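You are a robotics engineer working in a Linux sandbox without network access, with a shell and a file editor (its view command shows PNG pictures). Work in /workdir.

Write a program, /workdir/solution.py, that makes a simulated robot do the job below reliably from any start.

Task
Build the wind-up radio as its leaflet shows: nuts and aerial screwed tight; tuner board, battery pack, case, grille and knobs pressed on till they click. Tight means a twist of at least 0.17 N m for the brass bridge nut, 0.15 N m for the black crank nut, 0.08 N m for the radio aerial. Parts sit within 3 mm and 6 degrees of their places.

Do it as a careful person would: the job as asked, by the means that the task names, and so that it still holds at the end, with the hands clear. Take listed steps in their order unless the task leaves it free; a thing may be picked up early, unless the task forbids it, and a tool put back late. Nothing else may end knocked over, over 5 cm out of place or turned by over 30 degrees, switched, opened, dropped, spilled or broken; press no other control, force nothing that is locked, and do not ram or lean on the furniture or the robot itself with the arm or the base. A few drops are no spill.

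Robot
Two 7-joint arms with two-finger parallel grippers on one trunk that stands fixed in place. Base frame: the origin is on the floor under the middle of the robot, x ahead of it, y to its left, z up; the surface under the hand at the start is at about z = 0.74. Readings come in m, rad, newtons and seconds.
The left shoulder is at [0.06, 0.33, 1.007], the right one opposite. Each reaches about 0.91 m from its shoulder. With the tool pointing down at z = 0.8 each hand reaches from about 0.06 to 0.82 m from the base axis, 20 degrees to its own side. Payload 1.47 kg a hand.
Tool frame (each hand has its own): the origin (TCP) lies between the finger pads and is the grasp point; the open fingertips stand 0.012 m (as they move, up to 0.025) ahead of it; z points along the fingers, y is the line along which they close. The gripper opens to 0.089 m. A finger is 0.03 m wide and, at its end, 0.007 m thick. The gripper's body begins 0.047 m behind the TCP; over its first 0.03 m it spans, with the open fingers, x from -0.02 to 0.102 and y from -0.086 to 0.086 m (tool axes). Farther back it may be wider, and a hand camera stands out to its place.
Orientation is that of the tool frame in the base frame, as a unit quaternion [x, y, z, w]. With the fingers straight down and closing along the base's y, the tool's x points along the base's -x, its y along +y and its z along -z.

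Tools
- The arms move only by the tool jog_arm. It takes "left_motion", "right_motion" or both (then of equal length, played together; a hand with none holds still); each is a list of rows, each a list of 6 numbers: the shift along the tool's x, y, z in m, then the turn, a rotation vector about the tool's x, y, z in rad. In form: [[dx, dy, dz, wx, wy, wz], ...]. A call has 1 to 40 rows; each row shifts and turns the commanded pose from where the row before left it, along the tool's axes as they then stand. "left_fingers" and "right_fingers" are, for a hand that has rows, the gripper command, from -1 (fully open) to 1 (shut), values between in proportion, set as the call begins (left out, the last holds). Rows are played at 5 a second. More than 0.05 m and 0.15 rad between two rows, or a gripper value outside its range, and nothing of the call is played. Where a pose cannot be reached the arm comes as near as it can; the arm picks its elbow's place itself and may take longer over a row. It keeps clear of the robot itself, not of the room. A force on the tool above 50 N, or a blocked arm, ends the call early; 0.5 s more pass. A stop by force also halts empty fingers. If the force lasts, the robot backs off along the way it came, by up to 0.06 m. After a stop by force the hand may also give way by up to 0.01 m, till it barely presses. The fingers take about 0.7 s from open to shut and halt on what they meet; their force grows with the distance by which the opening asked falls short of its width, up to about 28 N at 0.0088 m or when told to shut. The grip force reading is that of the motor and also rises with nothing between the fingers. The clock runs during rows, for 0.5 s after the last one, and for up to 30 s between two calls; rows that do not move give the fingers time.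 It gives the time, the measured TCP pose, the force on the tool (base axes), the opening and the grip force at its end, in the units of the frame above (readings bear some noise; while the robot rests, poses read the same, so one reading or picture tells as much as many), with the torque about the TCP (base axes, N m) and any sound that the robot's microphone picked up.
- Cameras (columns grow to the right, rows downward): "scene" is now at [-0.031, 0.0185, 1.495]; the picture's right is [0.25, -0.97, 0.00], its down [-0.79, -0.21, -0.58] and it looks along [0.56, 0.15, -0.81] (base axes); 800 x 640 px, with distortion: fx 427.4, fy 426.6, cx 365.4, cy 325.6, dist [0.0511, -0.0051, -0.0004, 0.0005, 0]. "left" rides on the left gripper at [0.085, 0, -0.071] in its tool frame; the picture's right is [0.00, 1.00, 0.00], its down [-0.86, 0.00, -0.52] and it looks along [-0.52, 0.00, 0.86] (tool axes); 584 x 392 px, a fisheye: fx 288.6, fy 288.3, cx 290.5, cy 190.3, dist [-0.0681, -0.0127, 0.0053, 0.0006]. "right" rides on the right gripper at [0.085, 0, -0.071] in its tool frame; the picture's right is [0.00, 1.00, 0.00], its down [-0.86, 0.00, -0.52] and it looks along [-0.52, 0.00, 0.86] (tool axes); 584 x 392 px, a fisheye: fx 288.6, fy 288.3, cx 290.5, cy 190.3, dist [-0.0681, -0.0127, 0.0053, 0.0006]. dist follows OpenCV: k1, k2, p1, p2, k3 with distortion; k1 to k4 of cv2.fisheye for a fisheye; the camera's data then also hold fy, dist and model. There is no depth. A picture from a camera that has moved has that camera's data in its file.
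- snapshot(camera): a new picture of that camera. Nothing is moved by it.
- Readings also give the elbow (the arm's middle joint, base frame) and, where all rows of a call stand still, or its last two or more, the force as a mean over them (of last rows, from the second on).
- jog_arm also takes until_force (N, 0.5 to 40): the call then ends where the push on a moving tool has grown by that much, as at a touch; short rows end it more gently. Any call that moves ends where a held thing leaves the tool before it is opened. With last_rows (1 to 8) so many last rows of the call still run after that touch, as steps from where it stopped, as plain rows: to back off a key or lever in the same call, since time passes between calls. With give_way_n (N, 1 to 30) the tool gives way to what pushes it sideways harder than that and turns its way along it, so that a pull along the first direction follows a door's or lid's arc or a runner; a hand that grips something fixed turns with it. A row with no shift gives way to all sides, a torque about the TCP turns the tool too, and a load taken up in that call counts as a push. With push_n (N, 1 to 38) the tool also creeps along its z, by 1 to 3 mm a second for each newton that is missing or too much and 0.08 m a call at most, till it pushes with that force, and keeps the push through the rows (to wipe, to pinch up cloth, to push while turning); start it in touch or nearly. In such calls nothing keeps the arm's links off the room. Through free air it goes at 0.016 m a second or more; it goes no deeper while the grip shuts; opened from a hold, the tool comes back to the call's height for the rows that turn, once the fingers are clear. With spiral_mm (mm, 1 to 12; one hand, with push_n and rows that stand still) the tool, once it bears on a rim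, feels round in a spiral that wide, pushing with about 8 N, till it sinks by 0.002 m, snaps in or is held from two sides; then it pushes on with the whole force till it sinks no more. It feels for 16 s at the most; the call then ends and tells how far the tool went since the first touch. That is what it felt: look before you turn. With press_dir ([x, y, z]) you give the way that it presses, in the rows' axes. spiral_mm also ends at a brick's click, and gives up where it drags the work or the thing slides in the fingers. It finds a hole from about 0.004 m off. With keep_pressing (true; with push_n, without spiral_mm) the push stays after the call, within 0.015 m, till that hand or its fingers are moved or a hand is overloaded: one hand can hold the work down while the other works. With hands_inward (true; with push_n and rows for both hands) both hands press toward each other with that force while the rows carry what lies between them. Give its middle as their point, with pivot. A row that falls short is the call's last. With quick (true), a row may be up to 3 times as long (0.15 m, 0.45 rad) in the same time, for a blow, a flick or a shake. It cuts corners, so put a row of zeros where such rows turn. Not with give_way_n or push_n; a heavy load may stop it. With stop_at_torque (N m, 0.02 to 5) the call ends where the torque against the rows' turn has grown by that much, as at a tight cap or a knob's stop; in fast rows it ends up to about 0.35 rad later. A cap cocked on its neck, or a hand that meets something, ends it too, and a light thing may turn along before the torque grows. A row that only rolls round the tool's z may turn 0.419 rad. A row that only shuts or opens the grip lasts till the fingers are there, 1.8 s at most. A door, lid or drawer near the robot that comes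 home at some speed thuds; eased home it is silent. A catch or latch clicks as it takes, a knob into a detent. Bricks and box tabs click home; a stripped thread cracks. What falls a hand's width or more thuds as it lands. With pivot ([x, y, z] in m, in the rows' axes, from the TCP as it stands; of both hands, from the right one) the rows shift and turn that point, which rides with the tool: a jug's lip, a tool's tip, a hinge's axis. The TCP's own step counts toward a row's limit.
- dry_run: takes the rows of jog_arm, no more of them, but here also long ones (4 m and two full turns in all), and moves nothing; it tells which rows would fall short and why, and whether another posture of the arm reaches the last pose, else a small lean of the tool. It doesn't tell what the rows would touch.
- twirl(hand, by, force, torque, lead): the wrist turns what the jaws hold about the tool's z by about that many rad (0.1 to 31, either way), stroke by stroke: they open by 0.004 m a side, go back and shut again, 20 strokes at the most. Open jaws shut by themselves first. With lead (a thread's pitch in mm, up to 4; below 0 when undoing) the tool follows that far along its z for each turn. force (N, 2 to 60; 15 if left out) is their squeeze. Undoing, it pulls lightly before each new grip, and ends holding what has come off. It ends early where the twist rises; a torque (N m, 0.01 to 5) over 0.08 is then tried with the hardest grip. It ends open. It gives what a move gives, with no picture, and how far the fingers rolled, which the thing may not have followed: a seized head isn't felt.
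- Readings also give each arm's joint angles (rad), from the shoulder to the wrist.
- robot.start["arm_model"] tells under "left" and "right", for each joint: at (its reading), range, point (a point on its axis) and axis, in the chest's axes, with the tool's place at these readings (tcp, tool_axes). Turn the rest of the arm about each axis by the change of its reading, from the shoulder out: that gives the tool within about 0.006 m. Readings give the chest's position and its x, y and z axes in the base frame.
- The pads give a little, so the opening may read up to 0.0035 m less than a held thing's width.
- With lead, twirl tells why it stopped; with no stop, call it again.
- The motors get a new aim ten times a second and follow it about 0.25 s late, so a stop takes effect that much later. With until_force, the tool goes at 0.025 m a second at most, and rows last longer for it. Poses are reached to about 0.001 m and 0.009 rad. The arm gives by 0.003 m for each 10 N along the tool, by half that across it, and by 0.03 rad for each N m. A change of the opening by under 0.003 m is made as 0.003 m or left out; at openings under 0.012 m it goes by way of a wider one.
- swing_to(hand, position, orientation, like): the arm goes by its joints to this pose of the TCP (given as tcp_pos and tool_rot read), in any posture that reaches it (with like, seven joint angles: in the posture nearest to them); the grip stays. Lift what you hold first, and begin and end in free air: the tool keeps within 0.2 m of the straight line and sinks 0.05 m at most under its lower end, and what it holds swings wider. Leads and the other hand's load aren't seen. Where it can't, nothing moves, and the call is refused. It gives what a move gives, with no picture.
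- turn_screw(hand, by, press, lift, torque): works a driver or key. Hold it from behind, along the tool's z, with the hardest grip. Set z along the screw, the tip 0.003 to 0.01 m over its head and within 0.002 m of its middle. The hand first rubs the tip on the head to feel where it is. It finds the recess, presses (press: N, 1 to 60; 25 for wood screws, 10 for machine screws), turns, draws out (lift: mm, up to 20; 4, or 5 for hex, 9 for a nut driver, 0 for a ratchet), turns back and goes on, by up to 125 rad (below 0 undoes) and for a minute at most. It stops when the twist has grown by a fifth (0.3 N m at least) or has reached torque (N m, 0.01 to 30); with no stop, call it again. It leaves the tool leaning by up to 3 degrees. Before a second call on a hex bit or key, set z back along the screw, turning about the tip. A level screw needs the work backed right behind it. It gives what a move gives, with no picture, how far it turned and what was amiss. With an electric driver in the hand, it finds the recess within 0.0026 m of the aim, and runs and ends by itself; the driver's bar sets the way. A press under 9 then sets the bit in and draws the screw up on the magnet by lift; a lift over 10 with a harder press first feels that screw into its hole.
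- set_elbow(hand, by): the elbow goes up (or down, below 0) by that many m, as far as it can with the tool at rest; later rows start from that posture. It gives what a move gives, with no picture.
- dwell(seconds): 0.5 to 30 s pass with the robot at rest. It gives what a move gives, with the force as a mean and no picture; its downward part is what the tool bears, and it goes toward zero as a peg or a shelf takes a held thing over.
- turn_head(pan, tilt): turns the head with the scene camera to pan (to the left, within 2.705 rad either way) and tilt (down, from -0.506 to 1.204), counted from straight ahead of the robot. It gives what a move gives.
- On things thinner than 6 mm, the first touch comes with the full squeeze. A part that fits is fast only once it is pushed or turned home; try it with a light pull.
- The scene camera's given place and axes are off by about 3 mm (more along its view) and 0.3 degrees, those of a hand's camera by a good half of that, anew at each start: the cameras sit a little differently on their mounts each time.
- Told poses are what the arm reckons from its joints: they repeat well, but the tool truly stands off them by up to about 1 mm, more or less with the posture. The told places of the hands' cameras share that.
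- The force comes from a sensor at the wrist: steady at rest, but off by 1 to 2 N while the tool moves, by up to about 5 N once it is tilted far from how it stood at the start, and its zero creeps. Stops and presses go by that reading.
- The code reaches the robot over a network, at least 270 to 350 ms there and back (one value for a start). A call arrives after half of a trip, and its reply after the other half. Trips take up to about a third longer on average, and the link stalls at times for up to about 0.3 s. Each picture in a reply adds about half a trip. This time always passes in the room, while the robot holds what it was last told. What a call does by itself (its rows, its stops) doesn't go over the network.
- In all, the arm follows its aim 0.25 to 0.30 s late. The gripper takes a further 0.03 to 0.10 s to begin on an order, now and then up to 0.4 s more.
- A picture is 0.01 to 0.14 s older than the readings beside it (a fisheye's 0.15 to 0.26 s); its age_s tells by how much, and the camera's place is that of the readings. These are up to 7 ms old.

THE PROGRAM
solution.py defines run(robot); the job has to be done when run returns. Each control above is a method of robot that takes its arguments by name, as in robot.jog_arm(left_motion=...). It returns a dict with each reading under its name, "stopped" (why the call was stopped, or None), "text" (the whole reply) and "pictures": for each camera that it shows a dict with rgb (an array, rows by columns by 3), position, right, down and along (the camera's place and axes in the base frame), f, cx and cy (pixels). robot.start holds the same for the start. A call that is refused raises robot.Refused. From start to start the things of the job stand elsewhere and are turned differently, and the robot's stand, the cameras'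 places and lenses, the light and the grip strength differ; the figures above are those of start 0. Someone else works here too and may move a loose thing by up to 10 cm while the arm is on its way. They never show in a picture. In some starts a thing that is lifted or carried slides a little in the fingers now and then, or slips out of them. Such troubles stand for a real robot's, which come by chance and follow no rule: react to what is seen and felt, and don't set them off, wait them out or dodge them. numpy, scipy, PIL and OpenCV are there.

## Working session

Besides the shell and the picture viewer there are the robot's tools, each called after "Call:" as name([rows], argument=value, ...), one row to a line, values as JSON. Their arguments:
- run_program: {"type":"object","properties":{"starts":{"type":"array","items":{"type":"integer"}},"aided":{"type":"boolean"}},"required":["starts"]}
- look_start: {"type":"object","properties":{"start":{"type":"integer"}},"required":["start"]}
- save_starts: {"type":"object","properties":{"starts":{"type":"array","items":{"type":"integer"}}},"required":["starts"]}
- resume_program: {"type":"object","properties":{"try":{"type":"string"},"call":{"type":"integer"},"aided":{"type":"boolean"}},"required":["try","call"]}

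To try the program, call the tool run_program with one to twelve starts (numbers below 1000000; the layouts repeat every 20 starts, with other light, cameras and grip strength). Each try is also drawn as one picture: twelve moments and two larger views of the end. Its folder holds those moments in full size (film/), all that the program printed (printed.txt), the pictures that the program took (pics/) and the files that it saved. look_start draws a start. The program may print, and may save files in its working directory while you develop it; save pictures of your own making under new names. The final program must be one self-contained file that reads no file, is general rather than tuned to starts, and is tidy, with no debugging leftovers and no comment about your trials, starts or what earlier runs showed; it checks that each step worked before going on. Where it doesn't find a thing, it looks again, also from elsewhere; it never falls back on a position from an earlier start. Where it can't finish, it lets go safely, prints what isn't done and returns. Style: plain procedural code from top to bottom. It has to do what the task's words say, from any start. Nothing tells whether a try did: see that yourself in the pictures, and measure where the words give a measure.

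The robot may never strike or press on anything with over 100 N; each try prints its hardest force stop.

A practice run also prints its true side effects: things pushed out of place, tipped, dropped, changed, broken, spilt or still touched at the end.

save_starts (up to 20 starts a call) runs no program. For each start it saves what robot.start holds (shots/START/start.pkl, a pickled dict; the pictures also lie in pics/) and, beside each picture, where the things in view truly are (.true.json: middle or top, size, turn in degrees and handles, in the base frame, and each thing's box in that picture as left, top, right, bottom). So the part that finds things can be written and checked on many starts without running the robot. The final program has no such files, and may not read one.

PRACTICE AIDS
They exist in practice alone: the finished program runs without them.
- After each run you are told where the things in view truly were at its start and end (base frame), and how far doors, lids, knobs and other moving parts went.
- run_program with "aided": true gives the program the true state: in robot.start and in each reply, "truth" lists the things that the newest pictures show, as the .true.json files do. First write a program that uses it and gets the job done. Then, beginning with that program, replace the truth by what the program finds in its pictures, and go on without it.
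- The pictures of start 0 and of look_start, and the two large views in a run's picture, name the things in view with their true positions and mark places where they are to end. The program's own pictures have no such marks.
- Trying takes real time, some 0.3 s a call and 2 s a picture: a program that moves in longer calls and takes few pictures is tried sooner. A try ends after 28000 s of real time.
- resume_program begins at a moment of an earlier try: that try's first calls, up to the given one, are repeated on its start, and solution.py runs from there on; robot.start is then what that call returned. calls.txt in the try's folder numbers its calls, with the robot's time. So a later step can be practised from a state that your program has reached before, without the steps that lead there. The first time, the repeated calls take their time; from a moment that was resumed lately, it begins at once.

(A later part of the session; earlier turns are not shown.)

```bash
cd /workdir/w; cat src/a_models.py src/b_geom.py src/c_fit.py
```

```text
"""Builds the wind-up radio of the leaflet.

Every part is known as a few simple solids. The hand cameras find the parts by colour and fit the solids to their
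edges. A part that lies badly is laid down afresh until it can be taken the way it goes in; it is then set over its
place by sight, put in by feel, and looked at again before the next one is begun.
"""
import functools
import itertools
import re
from types import SimpleNamespace

import cv2
import numpy as np
from scipy.spatial.transform import Rotation

MM = 0.001
TABLE = 0.74
UP = np.array([0.0, 0.0, 1.0])

# ---------------------------------------------------------------------------------------------------- the things

# How each stuff looks beside the table top, from lit to shaded, all in hundredths: a shade's share, its brightness,
# redness and blueness (see shades), and how much its brightness and its hue vary.
COLOURS = {
    "table": [(70, 12, 0, 0, 5, 1), (17, 1, 1, -1, 7, 2), (9, -14, 3, -3, 10, 2),
              (4, -38, 4, -6, 14, 2), (1, -77, 6, -14, 18, 3)],
    "room": [(10, -40, 25, 6, 14, 6), (15, -41, -17, -1, 15, 3), (22, -70, 45, -4, 15, 5),
             (15, -71, -5, 13, 31, 3), (12, -129, 11, -6, 38, 17), (26, -199, 2, -1, 6, 4)],
    "wood": [(33, 12, 6, -10, 8, 2), (53, -3, 9, -13, 9, 2), (14, -51, 14, -21, 21, 4)],
    "paper": [(38, 40, -10, 19, 10, 2), (41, -14, -13, 10, 29, 8), (21, -81, -48, 14, 12, 7)],
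    "teal": [(27, -26, -41, 17, 16, 6), (34, -42, -62, 20, 11, 4), (39, -106, -44, 2, 21, 8)],
    "blue": [(21, 17, -58, 48, 14, 6), (63, -71, -68, 63, 29, 5), (15, -99, -48, 51, 25, 8)],
    "red": [(18, -16, 59, 8, 11, 7), (19, -40, 83, 3, 11, 6), (33, -56, 104, -5, 9, 5),
            (31, -117, 109, -12, 29, 12)],
    "orange": [(28, -11, 35, -25, 7, 5), (23, -26, 46, -40, 8, 6), (20, -45, 56, -57, 14, 8),
               (29, -116, 69, -56, 21, 11)],
    "yellow": [(22, 5, 4, -49, 8, 4), (33, -4, 7, -65, 9, 5), (23, -11, 8, -87, 8, 6),
               (22, -72, 20, -89, 37, 13)],
    "lime": [(17, 3, -38, -24, 8, 7), (31, -17, -51, -44, 9, 6), (32, -33, -66, -64, 8, 6),
             (20, -102, -48, -73, 32, 14)],
    "green": [(21, -65, -35, -22, 18, 10), (21, -91, -60, -41, 12, 7), (18, -130, -27, -37, 33, 11),
              (40, -136, -62, -54, 14, 8)],
    "white": [(14, 37, -9, 16, 9, 2), (59, 20, -5, 10, 10, 2), (14, -20, -2, 3, 16, 3),
              (13, -68, 5, -13, 22, 5)],
    "cream": [(28, 46, -10, 16, 8, 2), (45, 32, -8, 12, 9, 2), (27, -10, -4, 2, 19, 4)],
    "brass": [(9, 34, -5, -18, 12, 8), (17, -6, 6, -41, 27, 7), (23, -48, 16, -59, 26, 5),
              (26, -81, 22, -76, 23, 6), (25, -89, 28, -94, 14, 6)],
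    "steel": [(17, 20, -9, 15, 29, 4), (24, -39, 4, -12, 17, 4), (26, -42, -2, 1, 37, 4),
              (11, -82, 5, -20, 33, 7), (22, -160, -3, 5, 24, 5)],
    "grey": [(42, -22, -9, 18, 35, 3), (28, -70, -6, 10, 37, 4), (30, -98, -1, -4, 46, 6)],
    "black": [(39, -100, -4, 13, 25, 3), (25, -134, -2, 5, 22, 4), (19, -167, 9, -13, 22, 7),
              (18, -184, -6, 1, 12, 7)],
    "slate": [(78, -88, -7, 15, 22, 2), (15, -126, -4, 9, 22, 3), (7, -151, 3, -3, 33, 5)],
    "hole": [(18, -54, 11, -15, 45, 6), (53, -92, -6, 13, 33, 3), (30, -162, -4, 1, 38, 7)],
}
STUFFS = list(COLOURS)


def disc(stuff, radius, z0, z1, x=0, y=0, top_radius=None):
    """An upright cylinder or cone, given in mm."""
    return [0, x * MM, y * MM, z0 * MM, z1 * MM, radius * MM, (top_radius or radius) * MM, STUFFS.index(stuff)]


def block(stuff, length, width, z0, z1, x=0, y=0):
    """A box, given in mm."""
    return [1, x * MM, y * MM, z0 * MM, z1 * MM, length * MM / 2, width * MM / 2, STUFFS.index(stuff)]


def bore(radius, z0, z1, x=0, y=0):
    """A hole, as a plug that just shows on the faces at z0 and z1."""
    return disc("hole", radius, z0 - 0.05, z1 + 0.05, x, y)


# Each in its own frame: the origin under its middle, z up as it sits in the radio.
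SHAPES = {kind: np.array(solids, np.float32) for kind, solids in {
    "chassis": [block("slate", 241, 153, 0, 11.7),
                block("slate", 230.5, 3, 11.7, 18.5, y=69.6), block("slate", 230.5, 3, 11.7, 18.5, y=-69.6),
                block("slate", 3, 136.2, 11.7, 18.5, x=113.7), block("slate", 3, 136.2, 11.7, 18.5, x=-113.7),
                disc("steel", 2.6, 11.7, 64.5, -92, 35), disc("steel", 2.6, 11.7, 111, -50, 35),
                disc("steel", 2.6, 11.7, 54.5, -15, 35), disc("steel", 2.6, 11.7, 54.5, 15, 35),
                disc("steel", 2.6, 11.7, 64.5, 74, 35),
                disc("grey", 17.4, 11.7, 21.5, 41.2, 35), bore(14.4, 11.7, 21.5, 41.2, 35),
                disc("grey", 19.9, 11.7, 21.5, -68, -35), bore(16.4, 11.7, 21.5, -68, -35),
                disc("grey", 5.3, 11.7, 23.7, -14, -46), disc("grey", 2.5, 23.7, 32.5, -14, -46),
                disc("grey", 5.3, 11.7, 23.7, 20, -23), disc("grey", 2.5, 23.7, 32.5, 20, -23),
                disc("grey", 5.3, 11.7, 23.7, 54, -46), disc("grey", 2.5, 23.7, 32.5, 54, -46),
                block("grey", 22, 36, 11.7, 27.7, 94, -35), block("hole", 15.4, 29.4, 12, 27.75, 94, -35)],
    "case": [block("teal", 238, 150, 0, 62.7), block("black", 76, 20, 62.7, 78, 16, 16.5),
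             block("paper", 71, 17, 77, 78.05, 16, 16.5),
             disc("teal", 25, 62.7, 69, -68, -35), bore(21.7, 62, 69, -68, -35), bore(8.9, 62, 62.7, -50, 35),
             bore(4.6, 62, 62.7, -3, -31), bore(4.6, 62, 62.7, 43, -31),
             disc("steel", 8, 62.7, 74, 98, 45), bore(4.8, 65, 74, 98, 45)],
    "rack": [block("wood", 270, 180, 0, 14.3), bore(16.8, 5, 14.3, 95, -18),
             disc("wood", 2.5, 14.3, 27.5, -100, -22), disc("wood", 2.5, 14.3, 27.5, -45, -22),
             disc("wood", 2.5, 14.3, 27.5, -95, 48), disc("wood", 2.5, 14.3, 27.5, -20, 48),
             disc("wood", 2.5, 14.3, 27.5, 45, 48),
             block("wood", 10, 28, 14.3, 26, -90, -72), block("wood", 10, 28, 14.3, 26, 30, -72)],
    "leaflet": [block("paper", 424, 320, 0, 3)],
    "bridge": [block("blue", 190, 26, 0, 6), bore(3.2, 0, 6, -83), bore(8.5, 0, 6, -41), bore(3.2, 0, 6, -6),
               bore(3.2, 0, 6, 24), bore(3.2, 0, 6, 83)],
    "tuner": [block("green", 83.4, 37.6, 0, 2.9), bore(3.3, 0, 2.9, -34, -11), bore(3.3, 0, 2.9, 0, 12),
              bore(3.3, 0, 2.9, 34, -11), block("white", 19.6, 21, 2.9, 19.6, -23, 4), disc("steel", 8.4, 2.9, 17.6, 23, 4),
              disc("brass", 2.7, 19.6, 61.3, -23, 4), disc("brass", 2.7, 17.6, 61.3, 23, 4),
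              block("black", 17, 7.2, 2.9, 4.5, 0, -9)],
    "battery": [block("lime", 13.6, 27.6, 0.3, 49.5), disc("steel", 2.7, 49, 49.8, y=-7), disc("steel", 2.7, 49, 49.8, y=7)],
    "red gear": [disc("red", 6.8, 0, 14.5), disc("red", 8.2, 14.5, 24), disc("red", 18.8, 24, 32.7), bore(3.1, 0, 32.7)],
    "knob": [disc("orange", 12.4, 0, 14.2), disc("orange", 12.4, 14.2, 15.8, top_radius=11), bore(3.5, 0, 10)],
    "grille": [disc("white", 28.8, 0, 11.2), disc("white", 28.8, 11.2, 12.8, top_radius=28), bore(25.3, 0, 10)],
    "drum": [disc("grey", 25.9, 0, 12), disc("brass", 7.7, 12, 80), bore(3, 0, 80)],
    "speaker": [disc("black", 16, 0, 20), disc("steel", 12.8, 20, 41.7, top_radius=26.7), disc("steel", 27.7, 41.7, 48.3),
                disc("black", 24.5, 47, 48.35)],
    "crank": [disc("yellow", 12, 0, 8.3), bore(3.2, 0, 8.3), block("yellow", 45.5, 13.4, 0, 8.4, x=32.8),
              disc("black", 7.8, 8.4, 26.6, x=48.2), disc("black", 7.8, 26.6, 29.6, x=48.2, top_radius=5)],
    "cream gear": [disc("cream", 8.7, 0, 15), disc("cream", 21.3, 15, 24), disc("cream", 6.3, 24, 34.2),
                   bore(3.2, 0, 34.2)],
    "aerial": [disc("brass", 2.8, 0, 10), disc("black", 7.7, 10, 31), disc("steel", 2.7, 31, 84), disc("steel", 2, 84, 101),
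               disc("steel", 2.8, 101, 105.5)],
    "dynamo": [disc("black", 12, 0, 2.6, top_radius=13.6), disc("steel", 13.6, 2.6, 21.7), disc("brass", 7.2, 21.7, 32.2)],
    "spacer": [disc("white", 7.9, 0, 34.6), bore(3.4, 0, 34.6)],
    "brass nut": [disc("brass", 6.9, 0, 3), disc("brass", 11.6, 3, 14.2), bore(3.1, 0, 14.2)],
    "black nut": [disc("black", 12.1, 0, 15), disc("black", 12.1, 15, 16.3, top_radius=10.9), bore(3, 0, 10)],
}.items()}


# ---------------------------------------------------------------------------------------------------- geometry


def rot(vector):
    return Rotation.from_rotvec(vector).as_matrix()


def rotvec(matrix):
    return Rotation.from_matrix(matrix[:3, :3]).as_rotvec()


def frame(place=(0, 0, 0), axes=np.eye(3)):
    pose = np.eye(4)
    pose[:3, :3], pose[:3, 3] = axes, place
    return pose


def inverse(pose):
    return frame(-pose[:3, :3].T @ pose[:3, 3], pose[:3, :3].T)


def carry(pose, points):
    return np.asarray(points) @ pose[:3, :3].T + pose[:3, 3]


def shifted(pose, by):
    return frame(pose[:3, 3] + by, pose[:3, :3])


def raised(pose, by):
    return shifted(pose, by * UP)


def turned(pose, vector, about):
    turn = rot(vector)
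    return frame(turn @ (pose[:3, 3] - about) + about, turn @ pose[:3, :3])


def length(vectors):
    return np.linalg.norm(vectors, axis=-1)


def unit(vectors):
    return vectors / (length(vectors)[..., None] + 1e-12)


def tilt(pose):
    return np.arccos(np.clip(pose[2, 2], -1, 1))


def slab(start, step, low, high):
    first, second = (low - start) / step, (high - start) / step
    return np.minimum(first, second), np.maximum(first, second)


def cast(solids, starts, directions):
    """How far each ray goes until it meets a solid (inf where it doesn't), and that solid's stuff."""
    boxy, x, y, z0, z1, a, b, stuff = solids.T
    ox, oy, oz = starts[..., 0:1] - x, starts[..., 1:2] - y, starts[..., 2:3]
    dx, dy, dz = (directions[..., i:i + 1] + 1e-9 for i in range(3))
    slope = np.where(boxy, 0, (b - a) / (z1 - z0))
    radius, growth = a + slope * (oz - z0), slope * dz
    square, mixed = dx * dx + dy * dy - growth * growth + 1e-12, ox * dx + oy * dy - radius * growth
    spread = mixed * mixed - square * (ox * ox + oy * oy - radius * radius)
    root = np.sqrt(np.maximum(spread, 0))
    enter, leave = (-mixed - root) / square, (-mixed + root) / square
    enter = np.where(spread < 0, np.inf, np.where((square < 0) & (growth < 0), -np.inf, enter))
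    leave = np.where((square < 0) & (growth > 0), np.inf, leave)
    if boxy.any():
        (x_in, x_out), (y_in, y_out) = slab(ox, dx, -a, a), slab(oy, dy, -b, b)
        enter, leave = np.where(boxy, np.maximum(x_in, y_in), enter), np.where(boxy, np.minimum(x_out, y_out), leave)
    z_in, z_out = slab(oz, dz, z0, z1)
    enter, leave = np.maximum(enter, z_in), np.minimum(leave, z_out)
    distance = np.where((enter <= leave) & (leave > 0), enter, np.inf)
    return distance.min(-1), stuff[distance.argmin(-1)].astype(int)


def cast_at(solids, pose, starts, directions):
    return cast(solids, carry(inverse(pose), starts), directions @ pose[:3, :3])


def clearance(solids, points):
    """About how far each point is from the nearest solid (below 0 inside it)."""
    boxy, x, y, z0, z1, a, b, _ = solids.T
    dx, dy, z = np.abs(points[..., 0:1] - x), np.abs(points[..., 1:2] - y), points[..., 2:3]
    aside = np.where(boxy, np.maximum(dx - a, dy - b), np.hypot(dx, dy) - a - (b - a) * np.clip((z - z0) / (z1 - z0), 0, 1))
    return np.maximum(aside, np.maximum(z0 - z, z - z1)).min(-1)


def edges(solids, step, eye=None):
    """Points along the solids' edges and the edges' directions; with an eye also the outlines of round sides."""
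    points, directions = [], []

    def line(start, end):
        count = int(np.clip(length(np.subtract(end, start)) / step, 1, 40))
        points.append(start + (np.arange(count)[:, None] + 0.5) / count * np.subtract(end, start))
        directions.append(np.tile(unit(np.subtract(end, start)), (count, 1)))

    for boxy, x, y, z0, z1, a, b, _ in solids.astype(float):
        if boxy:
            corners = [(x - a, y - b), (x + a, y - b), (x + a, y + b), (x - a, y + b)]
            for here, there in zip(corners, corners[1:] + corners[:1]):
                line((*here, z0), (*there, z0))
                line((*here, z1), (*there, z1))
                line((*here, z0), (*here, z1))
            continue
        for radius, z in ((a, z0), (b, z1)):
            angle = np.linspace(0, 2 * np.pi, int(np.clip(2 * np.pi * radius / step, 8, 60)), endpoint=False)
            cos, sin, zero = np.cos(angle), np.sin(angle), 0 * angle
            points.append(np.stack([x + radius * cos, y + radius * sin, z + zero], 1))
            directions.append(np.stack([-sin, cos, zero], 1))
        if eye is not None:
            ratio = (a + (b - a) * (eye[2] - z0) / (z1 - z0)) / np.hypot(eye[0] - x, eye[1] - y)
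            for side in (-1, 1) if abs(ratio) < 1 else ():
                angle = np.arctan2(eye[1] - y, eye[0] - x) + side * np.arccos(ratio)
                cos, sin = 1.002 * np.cos(angle), 1.002 * np.sin(angle)
                line((x + a * cos, y + a * sin, z0), (x + b * cos, y + b * sin, z1))
    return np.concatenate(points), np.concatenate(directions)


HULLS = {kind: edges(solids, 4 * MM)[0] for kind, solids in SHAPES.items()}
MIDDLES = {kind: (hull.min(0) + hull.max(0)) / 2 for kind, hull in HULLS.items()}
RADII = {kind: length(hull - MIDDLES[kind]).max() for kind, hull in HULLS.items()}
ROUND = {kind for kind, solids in SHAPES.items() if not solids[:, :3].any()}


def middle(kind, pose):
    return carry(pose, MIDDLES[kind])


def bottom(kind, pose):
    return carry(pose, HULLS[kind])[:, 2].min()


def resting(kind, axes, place, floor):
    """The pose with these axes, the middle over the place and the lowest point on the floor."""
    pose = frame(-axes @ MIDDLES[kind] + [place[0], place[1], 0], axes)
    return raised(pose, floor - bottom(kind, pose))


CAMERA = frame([0.0851, 0, -0.0712], rot([0, -0.5434, 0]) @ rot([0, 0, np.pi / 2]))


def tip_reach(width):
    """How far the fingertips stand ahead of the tool's origin at this opening."""
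    return 0.025 - 0.013 * ((width - 0.012) / 0.077) ** 2


def fingers(width):
    """The two fingers as solids in the tool's frame."""
    half, tip = width / MM / 2, tip_reach(width) / MM
    return np.array([solid for side in (-1, 1) for solid in (
        block("black", 29.4, 7.8, tip - 38.5, tip - 2.1, y=side * (half + 4.1)),
        block("black", 20, 4.5, tip - 40, tip - 13, y=side * (half + 10.2)))])


def knuckles(width):
    """What lies behind the fingers, generously, as solids in the tool's frame."""
    half, tip = width / MM / 2, tip_reach(width) / MM
    return np.array([block("white", 50, 110, -80, -44)] + [solid for side in (-1, 1) for solid in (
        block("black", 31, 22, -70, tip - 38, y=side * (half + 11)),
        block("black", 24, 42, -70, tip - 50, y=side * (half + 35)))])


# ---------------------------------------------------------------------------------------------------- seeing


def pixels(view, points):
    """Where points show in a hand camera's picture."""
    local = (points - view.eye) @ view.axes.T
    aside = np.hypot(local[..., 0], local[..., 1]) + 1e-12
    angle = np.arctan2(aside, local[..., 2])
    bent = angle * np.polyval([*view.dist[::-1], 1], angle * angle)
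    return local[..., :2] * (bent / aside)[..., None] * view.focus + view.centre


def sight_lines(view, places):
    """The directions in which these places of the picture lie."""
    flat = (places - view.centre) / view.focus
    bent = angle = np.minimum(length(flat) + 1e-12, 1.1)
    for _ in range(8):
        angle = bent / np.polyval([*view.dist[::-1], 1], angle * angle)
    return np.concatenate([unit(flat) * np.sin(angle)[..., None], np.cos(angle)[..., None]], -1) @ view.axes


def in_picture(view, places):
    high, wide = view.rgb.shape[:2]
    return ((places[..., 1] > 4) & (places[..., 1] < high - 5) & (length(places - view.centre) < wide / 2 - 12))


def sample(image, places):
    places = places.astype(np.float32).reshape(len(places), -1, 2)
    return cv2.remap(image, places[..., 0], places[..., 1], cv2.INTER_LINEAR, borderMode=cv2.BORDER_REPLICATE)


def unhidden(view, points, screens, slack=0.3 * MM):
    """Which points no screen (solids and their pose) hides from the camera."""
    distance = length(points - view.eye)
    lines = (points - view.eye) / distance[:, None]
    seen = np.ones(len(points), bool)
    for solids, pose in screens:
        seen &= cast_at(solids, pose, view.eye, lines)[0] > distance - slack
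    return seen


def find_edges(view, solids, pose, screens, reach):
    """For the solids' edges in sight: the points, the normals in the picture, how far along them (px) the picture's
    own edges lie, and how clear those are (0 to 1)."""
    step = 3 * length(pose[:3, 3] - view.eye) / view.focus[0]
    points, directions = edges(solids, step, carry(inverse(pose), view.eye))
    points, directions = carry(pose, points), directions @ pose[:3, :3].T
    keep = in_picture(view, pixels(view, points))
    keep[keep] = unhidden(view, points[keep], [(solids, pose), *screens])
    points, directions = points[keep], directions[keep]
    if len(points) == 0:
        return points, points[:, :2], points[:, 0], points[:, 0]
    places = pixels(view, points)
    along = unit(pixels(view, points + 1e-4 * directions) - places)
    normals = along[:, ::-1] * [1, -1]
    offsets = np.arange(-reach - 1.5, reach + 1.6, 0.5)
    profile = sum(sample(view.rgb, (places + aside * along)[:, None] + offsets[:, None] * normals[:, None])
                  for aside in (-1, 0, 1)) / 3
    change = length(profile[:, 4:] - profile[:, :-4])
    peak = (change[:, 1:-1] >= change[:, :-2]) & (change[:, 1:-1] > change[:, 2:])
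    merit = peak * np.sqrt(change[:, 1:-1]) * np.exp(-(offsets[3:-3] / reach) ** 2)
    best, rows = merit.argmax(1) + 1, np.arange(len(points))
    before, top, after = (change[rows, best + i] for i in (-1, 0, 1))
    gap = offsets[best + 2] + np.clip(0.25 * (after - before) / (2 * top - before - after + 1e-9), -0.25, 0.25)
    return points, normals, gap, (merit.max(1) > 0) * top ** 2 / (top ** 2 + 0.06 ** 2)


def fit(solids, pose, views, spread, screens=(), axes=np.eye(3), reaches=(6, 4, 3, 2, 2)):
    """Moves the solids till their edges lie on those of the pictures.

    spread tells how far the pose may be off, along and about the given axes. Gives the pose and the share of the
    edges that were found where they should be."""
    pivot = edges(solids, 0.01)[0].mean(0)
    guess, share = pose, 0.0
    for reach in reaches:
        centre, rows, gaps, clarity = carry(pose, pivot), [], [], []
        for view in views:
            points, normals, gap, clear = find_edges(view, solids, pose, [*view.screens, *screens], reach)
            places = pixels(view, points)
            slopes = np.stack([((pixels(view, points + 1e-5 * axis) - places) * normals).sum(1) for axis in np.eye(3)], 1)
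            rows.append(np.hstack([slopes @ axes, np.cross(points - centre, slopes) @ axes]) / 1e-5 * spread)
            gaps.append(gap)
            clarity.append(clear)
        rows, gaps, clarity = np.concatenate(rows), np.concatenate(gaps), np.concatenate(clarity)
        if len(gaps) < 12:
            return pose, 0.0
        drift = np.concatenate([(centre - carry(guess, pivot)) @ axes, rotvec(pose @ inverse(guess)) @ axes]) / spread
        step = np.zeros(6)
        for _ in range(5):
            weight = min(1.0, 40 / len(gaps)) * clarity / (1 + ((gaps - rows @ step) / (reach / 4)) ** 2)
            step = np.linalg.solve(rows.T * weight @ rows + np.eye(6), rows.T * weight @ gaps - drift)
        share = np.mean(clarity * (np.abs(gaps - rows @ step) < 0.8))
        step *= spread
        pose = shifted(turned(pose, axes @ step[3:], centre), axes @ step[:3])
    return pose, share


def make_view(picture, width, offset):
    """A hand camera's picture with all that is needed to measure in it; offset corrects the camera's place."""
    left, _, right = np.linalg.svd(np.array([picture["right"], picture["down"], picture["along"]]))
    tool = frame(picture["position"], (left @ right).T) @ inverse(CAMERA)
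    return SimpleNamespace(rgb=picture["rgb"].astype(np.float32) / 255, axes=left @ right, tool=tool,
                           eye=picture["position"] + tool[:3, :3] @ offset, dist=np.array(picture["dist"]),
                           focus=np.array([picture["f"], picture["fy"]]),
                           centre=np.array([picture["cx"], picture["cy"]]) - 0.5,
                           width=width, screens=[(np.vstack([fingers(width), knuckles(width)]), tool)])


def camera_error(view):
    """How far the camera truly sits from where the view has it (tool axes), by the fingers in its picture."""
    bare = SimpleNamespace(**{**vars(view), "screens": [(knuckles(view.width), view.tool)]})
    pose, _ = fit(fingers(view.width), view.tool, [bare], np.array([3 * MM] * 3 + [1e-5] * 3),
                  reaches=(10, 8, 6, 4, 3, 2, 2))
    return (view.tool[:3, 3] - pose[:3, 3]) @ view.tool[:3, :3]
```

```bash
cd /workdir/w; cat src/f_plan.py src/g_look.py
```

```text
# ---------------------------------------------------------------------------------------------------- planning


def step(kind, x, y, z, entry, slack=4.5, finish="set"):
    """A part's place on the chassis, the height at which it first meets what takes it, how far over its place it may
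    come to rest when lightly set in (all in mm), and how it is made fast."""
    return SimpleNamespace(kind=kind, place=frame(np.array([x, y, z]) * MM), entry=(entry - z) * MM, slack=slack * MM, finish=finish)


STEPS = [step("dynamo", 41.2, 35, 11.7, 21.5), step("drum", -50, 35, 12, 111),
         step("cream gear", -15, 35, 11.7, 54.5), step("red gear", 15, 35, 11.7, 54.5),
         step("spacer", -92, 35, 11.7, 64.5), step("spacer", 74, 35, 11.7, 64.5), step("bridge", -9, 35, 47, 111),
         step("brass nut", -92, 35, 53, 64.5, 8.7, "screw"), step("brass nut", 74, 35, 53, 64.5, 8.7, "screw"),
         step("battery", 94, -35, 12, 27.7, 12, "press"), step("tuner", 20, -35, 23.7, 32.5, 4.5, "press"),
         step("speaker", -68, -35, 11.7, 21.5), step("case", 0, 0, 11.7, 52, 4.5, "press"),
         step("knob", -3, -31, 75.3, 85, 5, "press"), step("knob", 43, -31, 75.3, 85, 5, "press"),
         step("grille", -68, -35, 75, 80.7, 4.6, "press"), step("crank", -50, 35, 92, 111),
         step("aerial", 98, 45, 75.7, 85.7, 7.2, "screw"), step("black nut", -50, 35, 101, 111, 8, "screw")]

# Where a part may be pinched: the width, the direction of the pads' faces in degrees from its x, the upright line
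# (x, y, z0, z1) midway between the pads in mm, and how much speaks against it.
HANDLES = {"dynamo": [(27.6, 0, 0, 0, 0, 21.8, 0)], "drum": [(16, 0, 0, 0, 14, 80, 0)], "spacer": [(15.6, 0, 0, 0, 0, 35.2, 0)],
           "cream gear": [(42.8, 0, 0, 0, 15, 24, 0), (12.8, 0, 0, 0, 24, 34.2, 0.5), (17.6, 0, 0, 0, 0, 15, 0.5)],
           "red gear": [(38.4, 0, 0, 0, 24, 33, 0), (13.2, 0, 0, 0, 0, 14.5, 0.5)], "bridge": [(26, 0, 1, 0, 0, 6, 0)],
           "brass nut": [(24, 0, 0, 0, 3, 14.2, 0)], "black nut": [(24.6, 0, 0, 0, 0, 16, 0)],
           "battery": [(28, 0, -2, 0, 1, 49, 0), (28, 0, 2, 0, 1, 49, 0), (14, 90, 0, 0, 1, 49, 0.3)],
           "tuner": [(64.4, 90, -0.7, 4, 3, 17.6, 0), (51.6, 90, 0, 4, 20, 61, 0.5), (19.6, 90, -23, 4, 4.5, 19.6, 2),
                     (16.8, 90, 23, 4, 4.5, 17.6, 2.5)], "case": [(20, 0, 0, 16.5, 63, 78, 0)],
           "speaker": [(55.6, 0, 0, 0, 41.7, 48.3, 0), (32, 0, 0, 0, 0, 20, 0)],
           "knob": [(24.8, 0, 0, 0, 0, 15.8, 0)], "grille": [(57.8, 0, 0, 0, 0, 12.3, 0)],
           "crank": [(23.6, 0, 0, 0, 0, 8.6, 0), (13.4, 0, 26, 0, 0, 8.4, 0.5), (67.4, 90, 21.9, 0, 0, 8.4, 4)],
           "aerial": [(15.4, 0, 0, 0, 10, 31, 0), (5.6, 0, 0, 0, 31, 84, 0.5)]}
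# From what slant, in degrees, a part that is let go on the table still comes to stand upright.
SLANTS = {"dynamo": 30, "drum": 20, "cream gear": 10, "red gear": 5, "spacer": 10, "brass nut": 20, "black nut": 25,
          "tuner": 35, "speaker": 10, "knob": 25, "grille": 75, "crank": 25, "bridge": 0, "case": 0}
PAD = np.array([14.7, 36]) * MM
PAD_PLACES = [(0, 1.3), (0, 5), (0, 9), (-11, 4), (11, 4), (-7, 7), (7, 7)]
REGRIP = 5.0


@functools.cache
def grips(kind):
    """All ways to hold this kind of thing: the tool's poses in its frame, the widths, and how insecure they are."""
    poses, widths, costs = [], [], []
    for width, side, x, y, z0, z1, dislike in HANDLES[kind]:
        tip, line = tip_reach(width * MM), np.linspace([x, y, z0], [x, y, z1], 40) * MM
        corners = np.array(list(itertools.product((-PAD[0], PAD[0]), np.array([-1, 1]) * (width / 2 * MM + GAP), [tip])))
        anchors = np.linspace([x, y, z0 + 3], [x, y, z1 - 3], int(np.clip((z1 - z0) / 3, 2, 5))) * MM
        for yaw, lean in itertools.product((side, side + 180), range(0, 360, 10)):
            axes = pointing(np.radians(yaw), np.radians(lean))
            for anchor, (aside, depth) in itertools.product(anchors, PAD_PLACES):
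                pose = frame(anchor - axes @ [aside * MM, 0, tip - depth * MM], axes)
                touch, hull = carry(inverse(pose), line), carry(inverse(pose), HULLS[kind])
                held = (z1 - z0) * np.mean((np.abs(touch[:, 0]) < PAD[0] - MM) & (np.abs(touch[:, 2] - tip + PAD[1] / 2) < PAD[1] / 2))
                beyond = np.abs(hull[:, 1]) - width / 2 * MM
                in_the_way = ((beyond > 0.6 * MM) & (np.abs(hull[:, 0]) < PAD[0] + 1.5 * MM)
                              & ((beyond < GAP + 0.015) | (hull[:, 2] < tip - 0.035)))
                if (held > min(6.5, 0.65 * (z1 - z0)) and (depth > 2 or lean % 180 == 0) and hull[:, 2].min() > -43 * MM
                        and not (in_the_way & (hull[:, 2] < tip + MM)).any()
                        and clearance(SHAPES[kind], carry(pose, corners)).min() > MM):
                    poses.append(pose)
                    widths.append(width * MM)
                    costs.append(dislike + 0.03 * abs(aside) + 6 / min(held, 20) + 0.5 / depth + 0.6 * (lean > 0))
    return SimpleNamespace(poses=np.array(poses), widths=np.array(widths), costs=np.array(costs))


def spins(kind):
    """The turns about its axis that leave a thing looking the same."""
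    count = 24 if kind in ROUND else 2 if kind == "battery" else 1
    return np.array([frame(axes=rot([0, 0, 2 * np.pi * i / count])) for i in range(count)])


def levelled(kind, pose):
    """The pose of a round thing spun till its y is level."""
    return pose @ frame(axes=rot([0, 0, np.arctan2(pose[2, 1], pose[2, 0]) * (kind in ROUND)]))


def backed(tools, by):
    return tools @ frame([0, 0, -by])


def awkwardness(job, kind, poses, chosen, ground):
    """For each pose of the thing and each chosen grip: the tool's pose, and how much it leans and is crowded."""
    tools = (poses[:, None] @ grips(kind).poses[chosen]).reshape(-1, 4, 4)
    widths = np.tile(grips(kind).widths[chosen], len(poses))
    lean = np.arccos(np.clip(-tools[:, 2, 2], -1, 1))
    cost = np.where((lean < 1.13) & (np.abs(tools[:, 2, 1]) < 0.5), 1.2 * lean ** 2 + 6 * tools[:, 2, 1] ** 2, np.inf)
    for width, back in itertools.product(set(widths), (0, 0.02, 0.04)):
        rows = np.flatnonzero(np.isfinite(cost) & (widths == width) & ((lean > 0.1) | (back == 0)))
        for some in np.array_split(rows, len(rows) // 300 + 1):
            cost[some] += crowding(job, backed(tools[some], back), width, ground) * (0.1 if back else 1)
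    return tools, cost


def effort(job, kind, poses, chosen, ground, rise=0.09):
    """What it costs each hand, at each pose of the thing and by each chosen grip, to hold it there and lift it."""
    tools, cost = awkwardness(job, kind, poses, chosen, ground)
    costs, rows = np.tile(cost, (2, 1)), np.flatnonzero(np.isfinite(cost))
    for (side, hand), some in itertools.product(enumerate(HANDS), np.array_split(rows, len(rows) // 500 + 1)):
        costs[side, some] += np.maximum(*(postures(job, hand, there, ground)[1] for there in (
            tools[some], frame([0, 0, rise]) @ tools[some]))) / 2
    return costs.reshape(2, len(poses), len(chosen))


def layings(kind):
    """The ways to put a thing down: its axes when let go, the number of the rest that it falls into, and the risk."""
    ways = []
    stands = [rest @ spin[:3, :3] for rest in rests(kind)[kind not in SLANTS:] for spin in spins(kind)[::12 if kind in ROUND else 1]]
    for number, stand in enumerate(stands):
        upright = stand[2, 2] > 0.99
        most = SLANTS[kind] if upright else 0 if stand[2, 2] < -0.99 else 20
        for slant, axis in itertools.product(range(-most, most + 1, 5), np.eye(3)[kind in ROUND:2]):
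            ways.append((rot(np.radians(slant) * axis) @ stand, number, 2 * (slant / (most + 5)) ** 2 + 1.5 * (not upright)))
    return stands, *map(np.array, zip(*ways))


def free_spots(job, thing, goal):
    """Some roomy places on the table on the way from the thing to its goal, and what speaks against each."""
    free = job.open_ground & job.table & (heights([other for other in job.things if other is not thing]) < TABLE + MM)
    room = cv2.distanceTransform(np.uint8(free), cv2.DIST_L2, 5)[::5, ::5].ravel() * CELL - min(RADII[thing.kind], 0.035)
    places = GROUND[::5, ::5].reshape(-1, 2)
    cost = np.where(room > 0.012, 25 * np.maximum(0.06 - room, 0) + 8 * np.maximum(np.abs(places[:, 0] - 0.45) - 0.13, 0)
                    + 2 * length(places - thing.pose[:2, 3]) + 3 * length(places - goal[:2, 3]), np.inf)
    spots = []
    while len(spots) < 14 and np.isfinite(cost.min()):
        spots.append((places[cost.argmin()], cost.min()))
        cost[length(places - spots[-1][0]) < 0.065] = np.inf
    return spots


def seats(job, step):
    """The poses in which a part sits rightly."""
    return job.chassis.pose @ step.place @ spins(step.kind)


def final_effort(job, step, ground):
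    """For each hand and grip, what it costs to put the part in. Under a press, it slides up between the fingers."""
    grip = grips(step.kind)
    lean = np.arccos(np.clip(-grip.poses[:, 2, 2], -1, 1))
    allowed = np.flatnonzero(lean < (0.55 if step.kind in SLANTS else 1.13))
    poses = frame([0, 0, -3 * MM if step.finish == "press" else -0.5 * MM]) @ seats(job, step)
    costs = np.full((2, len(lean)), np.inf)
    costs[:, allowed] = effort(job, step.kind, poses, allowed, ground, step.entry + 0.045).min(1)
    return costs + grip.costs + 2 * lean


def plan(job, thing, step, failures):
    """How to go on with a part: the hand, the grip's number, the part's pose as that grip sees it, and the pose in
    which to lay it down afresh (None if it goes straight to its place). It shuns what is like the failures, each a
    hand and a pose of its tool."""
    kind, ground, grip = thing.kind, terrain(job, thing), grips(thing.kind)
    poses = levelled(kind, thing.pose) @ spins(kind)[:12 if kind in ROUND else 1]
    final = final_effort(job, step, ground)
    whims = np.zeros((2, len(poses), len(grip.costs)))
    for hand, failed in failures:
        likeness = np.einsum("pij,gjk,ik->pg", poses[:, :3, :3], grip.poses[:, :3, :3], failed[:3, :3])
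        whims[HANDS.index(hand)] += 0.5 + 2.5 * np.exp(3 * (likeness - 3)) + 0.5 * job.random.random(likeness.shape)
    chosen = np.flatnonzero(np.isfinite(final).any(0))
    direct = effort(job, kind, poses, chosen, ground) + whims[..., chosen] + final[:, None, chosen]
    best = (np.inf, None)
    if np.isfinite(direct).any():
        side, spin, number = np.unravel_index(direct.argmin(), direct.shape)
        best = (direct.min(), (HANDS[side], chosen[number], poses[spin], None))
    if best[0] > final.min() + REGRIP + 3:
        best = min(best, detour(job, thing, step, poses, final, whims, ground), key=lambda way: way[0])
    if best[1] is None:
        raise Trouble(f"no way was found to take the {kind}")
    return best[1]


def detour(job, thing, step, poses, final, whims, ground):
    """The cost and the plan of the best way to lay a part down so that it can be taken better."""
    kind, grip = thing.kind, grips(thing.kind)
    stands, axes, outcomes, risks = layings(kind)
    every, bare = np.arange(len(grip.costs)), [np.full_like(ground[0], TABLE)] * 4

    def on_bare_table(attitudes):
        lying = np.array([resting(kind, attitude, (0.5, 0.2), TABLE) for attitude in attitudes])
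        return awkwardness(job, kind, lying, every, bare)[1].reshape(len(lying), -1)

    taking, laying, onward = on_bare_table(stands), on_bare_table(axes) + risks[:, None] + grip.costs + REGRIP, final
    for _ in range(3):
        prospects = laying + (taking + onward.min(0)).min(1)[outcomes, None]
        onward = np.minimum(final, prospects.min(0) + REGRIP)
    chosen = np.flatnonzero(np.isfinite(prospects.min(0)))
    first = effort(job, kind, poses, chosen, ground) + whims[..., chosen]
    spots = free_spots(job, thing, seats(job, step)[0])
    yaws = rot(np.outer(np.arange(12) * np.pi / 6, UP))

    def all_over(attitude):
        lying = np.array([resting(kind, yaw @ attitude, (0, 0), TABLE) for yaw in yaws])
        return np.concatenate([frame([*place, 0]) @ lying for place, _ in spots])

    @functools.cache
    def afterwards(outcome):
        costs = taking[outcome] + onward
        numbers = np.unique(np.argsort(costs + 0.3 * job.random.random(costs.shape))[:, :8])
        costs = (effort(job, kind, all_over(stands[outcome]), numbers, ground) + onward[:, None, numbers]).min((0, 2))
        costs = costs.reshape(len(spots), -1) + [[cost] for _, cost in spots]
        return (costs.min(1).repeat(len(yaws)) if kind in ROUND and abs(stands[outcome][2, 2]) > 0.99 else costs.ravel())

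    best, hopes = (np.inf, None), first.min(1) + prospects.min(0)[chosen]
    for side, column in zip(*np.unravel_index(np.argsort(hopes.ravel())[:40], hopes.shape)):
        if not spots or hopes[side, column] > best[0] - 4 or np.isinf(hopes[side, column]):
            break
        number, start = chosen[column], poses[first[side, :, column].argmin()]
        for way in np.argsort(prospects[:, number])[:4]:
            if np.isfinite(prospects[way, number]):
                lying = all_over(axes[way])
                turn = np.trace(lying[:, :3, :3] @ start[:3, :3].T, axis1=1, axis2=2)
                costs = (effort(job, kind, lying, [number], ground)[side, :, 0] + afterwards(outcomes[way]) + 0.15 * (3 - turn)
                         + first[side, :, column].min() + risks[way] + grip.costs[number] + REGRIP)
                costs[(ground[2][cells(placed(lying, SKINS[kind]))] > TABLE + MM).any(1)] = np.inf
                if costs.min() < best[0]:
                    best = (costs.min(), (HANDS[side], number, start, lying[costs.argmin()]))
    return best


# ---------------------------------------------------------------------------------------------------- looking

SURVEY = [("left", 0.37, 0.5), ("left", 0.63, 0.5), ("left", 0.63, 0.24), ("left", 0.37, 0.24),
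          ("right", 0.37, -0.3), ("right", 0.63, -0.3), ("right", 0.63, -0.03), ("right", 0.37, -0.03)]
AIM = np.array([-np.sin(0.42), 0, np.cos(0.42)])


def photograph(job, hand):
    act(job, "dwell", seconds=0.5)
    return make_view(job.robot.snapshot(camera=hand)["pictures"][hand], opening(job, hand), job.offsets[hand])


def open_wide(job, hand):
    if opening(job, hand) < OPEN - 2 * MM:
        set_fingers(job, hand, OPEN)


def camera_at(eye, axes):
    """The pose of the tool with these axes that has its camera here."""
    return frame(eye - axes @ CAMERA[:3, 3], axes)


def look_round(job, place, distance, count):
    """Pictures of a place from several sides, taken by the hand that gets there best."""
    ground = terrain(job)
    ways = list(itertools.product(np.arange(12) * np.pi / 6, (-0.25, 0.1, 0.5, 0.9), (0, 0.05, 0.11)))
    tools = np.array([camera_at(place - (distance + more) * pointing(yaw, lean) @ AIM, pointing(yaw, lean)) for yaw, lean, more in ways])
    eyes = placed(tools, CAMERA[None, :3, 3])[:, 0]
    hidden = (above(ground[0], place + np.linspace(0.25, 1, 16)[:, None, None] * (eyes - place)) < 0).any(0)
    cost = crowding(job, frame([0, 0, -0.02]) @ tools, OPEN, ground) + 4 * hidden + [20 * more for _, _, more in ways]
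    costs = [cost + postures(job, hand, tools, ground)[1] for hand in HANDS]
    side = np.argmin([np.sort(np.minimum(cost, 20))[:20].mean() - 0.5 * (hand == job.busy) for hand, cost in zip(HANDS, costs)])
    hand, cost, views = HANDS[side], costs[side], []
    open_wide(job, hand)
    while len(views) < count and np.isfinite(cost.min()):
        turn = 3 - np.trace(tools[:, :3, :3] @ tool(job, hand)[:3, :3].T, axis1=1, axis2=2)
        best = (cost + 0.2 * turn).argmin()
        try:
            travel(job, hand, tools[best])
            views.append(photograph(job, hand))
            cost += 8 * np.exp(-(length(unit(eyes - place) - unit(eyes[best] - place)) / 0.6) ** 2)
        except Trouble:
            cost[length(eyes - eyes[best]) < 0.06] = np.inf
        cost[best] = np.inf
    return views


def missing(job):
    """The kinds of the parts whose whereabouts aren't known."""
    kinds = [step.kind for step in STEPS]
    for thing in job.things:
        if thing.kind in kinds:
            kinds.remove(thing.kind)
    return kinds


def loose(job):
    return [thing for thing in job.things if thing.kind not in ("chassis", "rack", "leaflet") and not thing.step]


def bare(job):
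    """The cells of the ground over which no loose part is known to lie."""
    return heights(loose(job)) < TABLE + MM


def forget(job, things):
    job.things = [thing for thing in job.things if not any(thing is other for other in things)]


def recognise(job, views, allowed, hints=()):
    """Looks in the views for the missing parts, for as long as more of them turn up."""
    hints = [*hints, *(("aerial", rack.pose @ AERIAL_IN_RACK) for rack in job.things if rack.kind == "rack")]
    hints = [(kind, pose) for kind, pose in hints if allowed[cells(middle(kind, pose))]]
    for view in views:
        study(view, job.table, job.things)
    for count in (4, 10, 10):
        wanted = missing(job)
        if identify(wanted, views, allowed & bare(job), job.things, count, hints) == wanted and count > 4:
            break
        hints = []


def examine(job, place, radius):
    """Looks closely at all that lies about a place."""
    views = look_round(job, place, 0.13 + 1.1 * radius, 3)
    near = [thing for thing in loose(job) if length((middle(thing.kind, thing.pose) - place)[:2]) < radius]
    forget(job, near)
    known = len(job.things)
    recognise(job, views, job.open_ground & (length(GROUND - place[:2]) < radius + 0.01), [(thing.kind, thing.pose) for thing in near])
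    for thing in job.things[known:]:
        thing.sure = length((middle(thing.kind, thing.pose) - place)[:2]) < 0.07
        if thing.kind == "battery":
            thing.sure &= find_contacts(job, thing, views)


def find_contacts(job, battery, views):
    """Turns the battery's pose end for end if the contacts are at its other end. Tells whether the views are clear."""
    centre = middle("battery", battery.pose)
    for view in views:
        study(view, job.table, [thing for thing in job.things if thing is not battery])
    poses = np.array([battery.pose, turned(battery.pose, np.pi * battery.pose[:3, 0], centre)])
    gain = merits("battery", poses, evidence(views, centre, RADII["battery"], 20000))[0]
    battery.pose = poses[gain.argmax()]
    return np.ptp(gain) > 6e-6


def survey(job, afresh):
    """Takes pictures all over the table, from above; afresh, it takes them from other places than before."""
    views = []
    for hand, x, y in SURVEY:
        eye = [x, y, 1.1] + bool(afresh) * job.random.uniform([-0.07, -0.07, -0.03], [0.03, 0.07, 0])
        tools = np.array([camera_at(eye, pointing(yaw, lean)) for yaw in (0, -0.3, 0.3) for lean in (0.54, 0.35, 0.15)])
        strain = postures(job, hand, tools, terrain(job))[1] + 0.5 * np.arange(len(tools))
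        open_wide(job, hand)
        travel(job, hand, tools[strain.argmin()])
        views.append(photograph(job, hand))
        views[-1].hand = hand
    return views


def find_furnishings(job, views):
    """Checks the cameras' places, and finds the table and the large things on it."""
    for hand in HANDS:
        own = [view for view in views if view.hand == hand]
        error = np.median([camera_error(view) for view in own], 0)
        job.offsets[hand] = job.offsets[hand] + error
        for view in own:
            view.eye = view.eye + view.tool[:3, :3] @ error
    job.table, job.things = find_table(views), []
    job.wall = GROUND[job.table][:, 1].min() - 0.035
    for view in views:
        study(view, job.table, [])
    identify(["leaflet"], views, job.table, job.things, 2)
    job.open_ground = open_ground(job.table, job.things[0] if job.things else None)
    if "chassis" in identify(["case", "chassis", "rack"], views, job.open_ground, job.things, 2):
        raise Trouble("the chassis wasn't found")
    job.chassis = next(thing for thing in job.things if thing.kind == "chassis")
    job.chassis.sure = True


def find_parts(job, views):
    """Finds the missing parts in the survey's pictures, and looks closely where those leave a doubt."""
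    unvisited = job.open_ground.copy()
    for _ in range(4):
        recognise(job, views, unvisited)
        for thing in loose(job):
            thing.sure = thing.sure or credible(thing, 0.5) and tilt(thing.pose) < 0.02
        places = [middle(thing.kind, thing.pose) for thing in loose(job) if not thing.sure and not credible(thing, 0.7)]
        places = [place for place in places if unvisited[cells(place)]] or [
            np.append(place, floors_at(kind, place, job.things)[0] + 0.015) for kind in dict.fromkeys(missing(job))
            for place in likely_places(kind, views, unvisited & bare(job), 1)]
        for place in places:
            if unvisited[cells(place)]:
                examine(job, place, 0.05)
                unvisited &= length(GROUND - place[:2]) > 0.04
        if not missing(job):
            return


def find(job, kind):
    """A loose part of this kind whose pose is well known. One that is gone is looked for nearby, then everywhere."""
    for _ in range(4):
        things = sorted((thing for thing in loose(job) if thing.kind == kind), key=lambda thing: not thing.sure)
        if things and things[0].sure:
            return things[0]
        if not things:
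            find_parts(job, survey(job, True))
            continue
        place = middle(kind, things[0].pose)
        for radius in (0.05, 0.13):
            examine(job, place, radius + RADII[kind] * (kind in ("case", "bridge")))
            if kind not in missing(job):
                break
    raise Trouble(f"the {kind} wasn't found")
```

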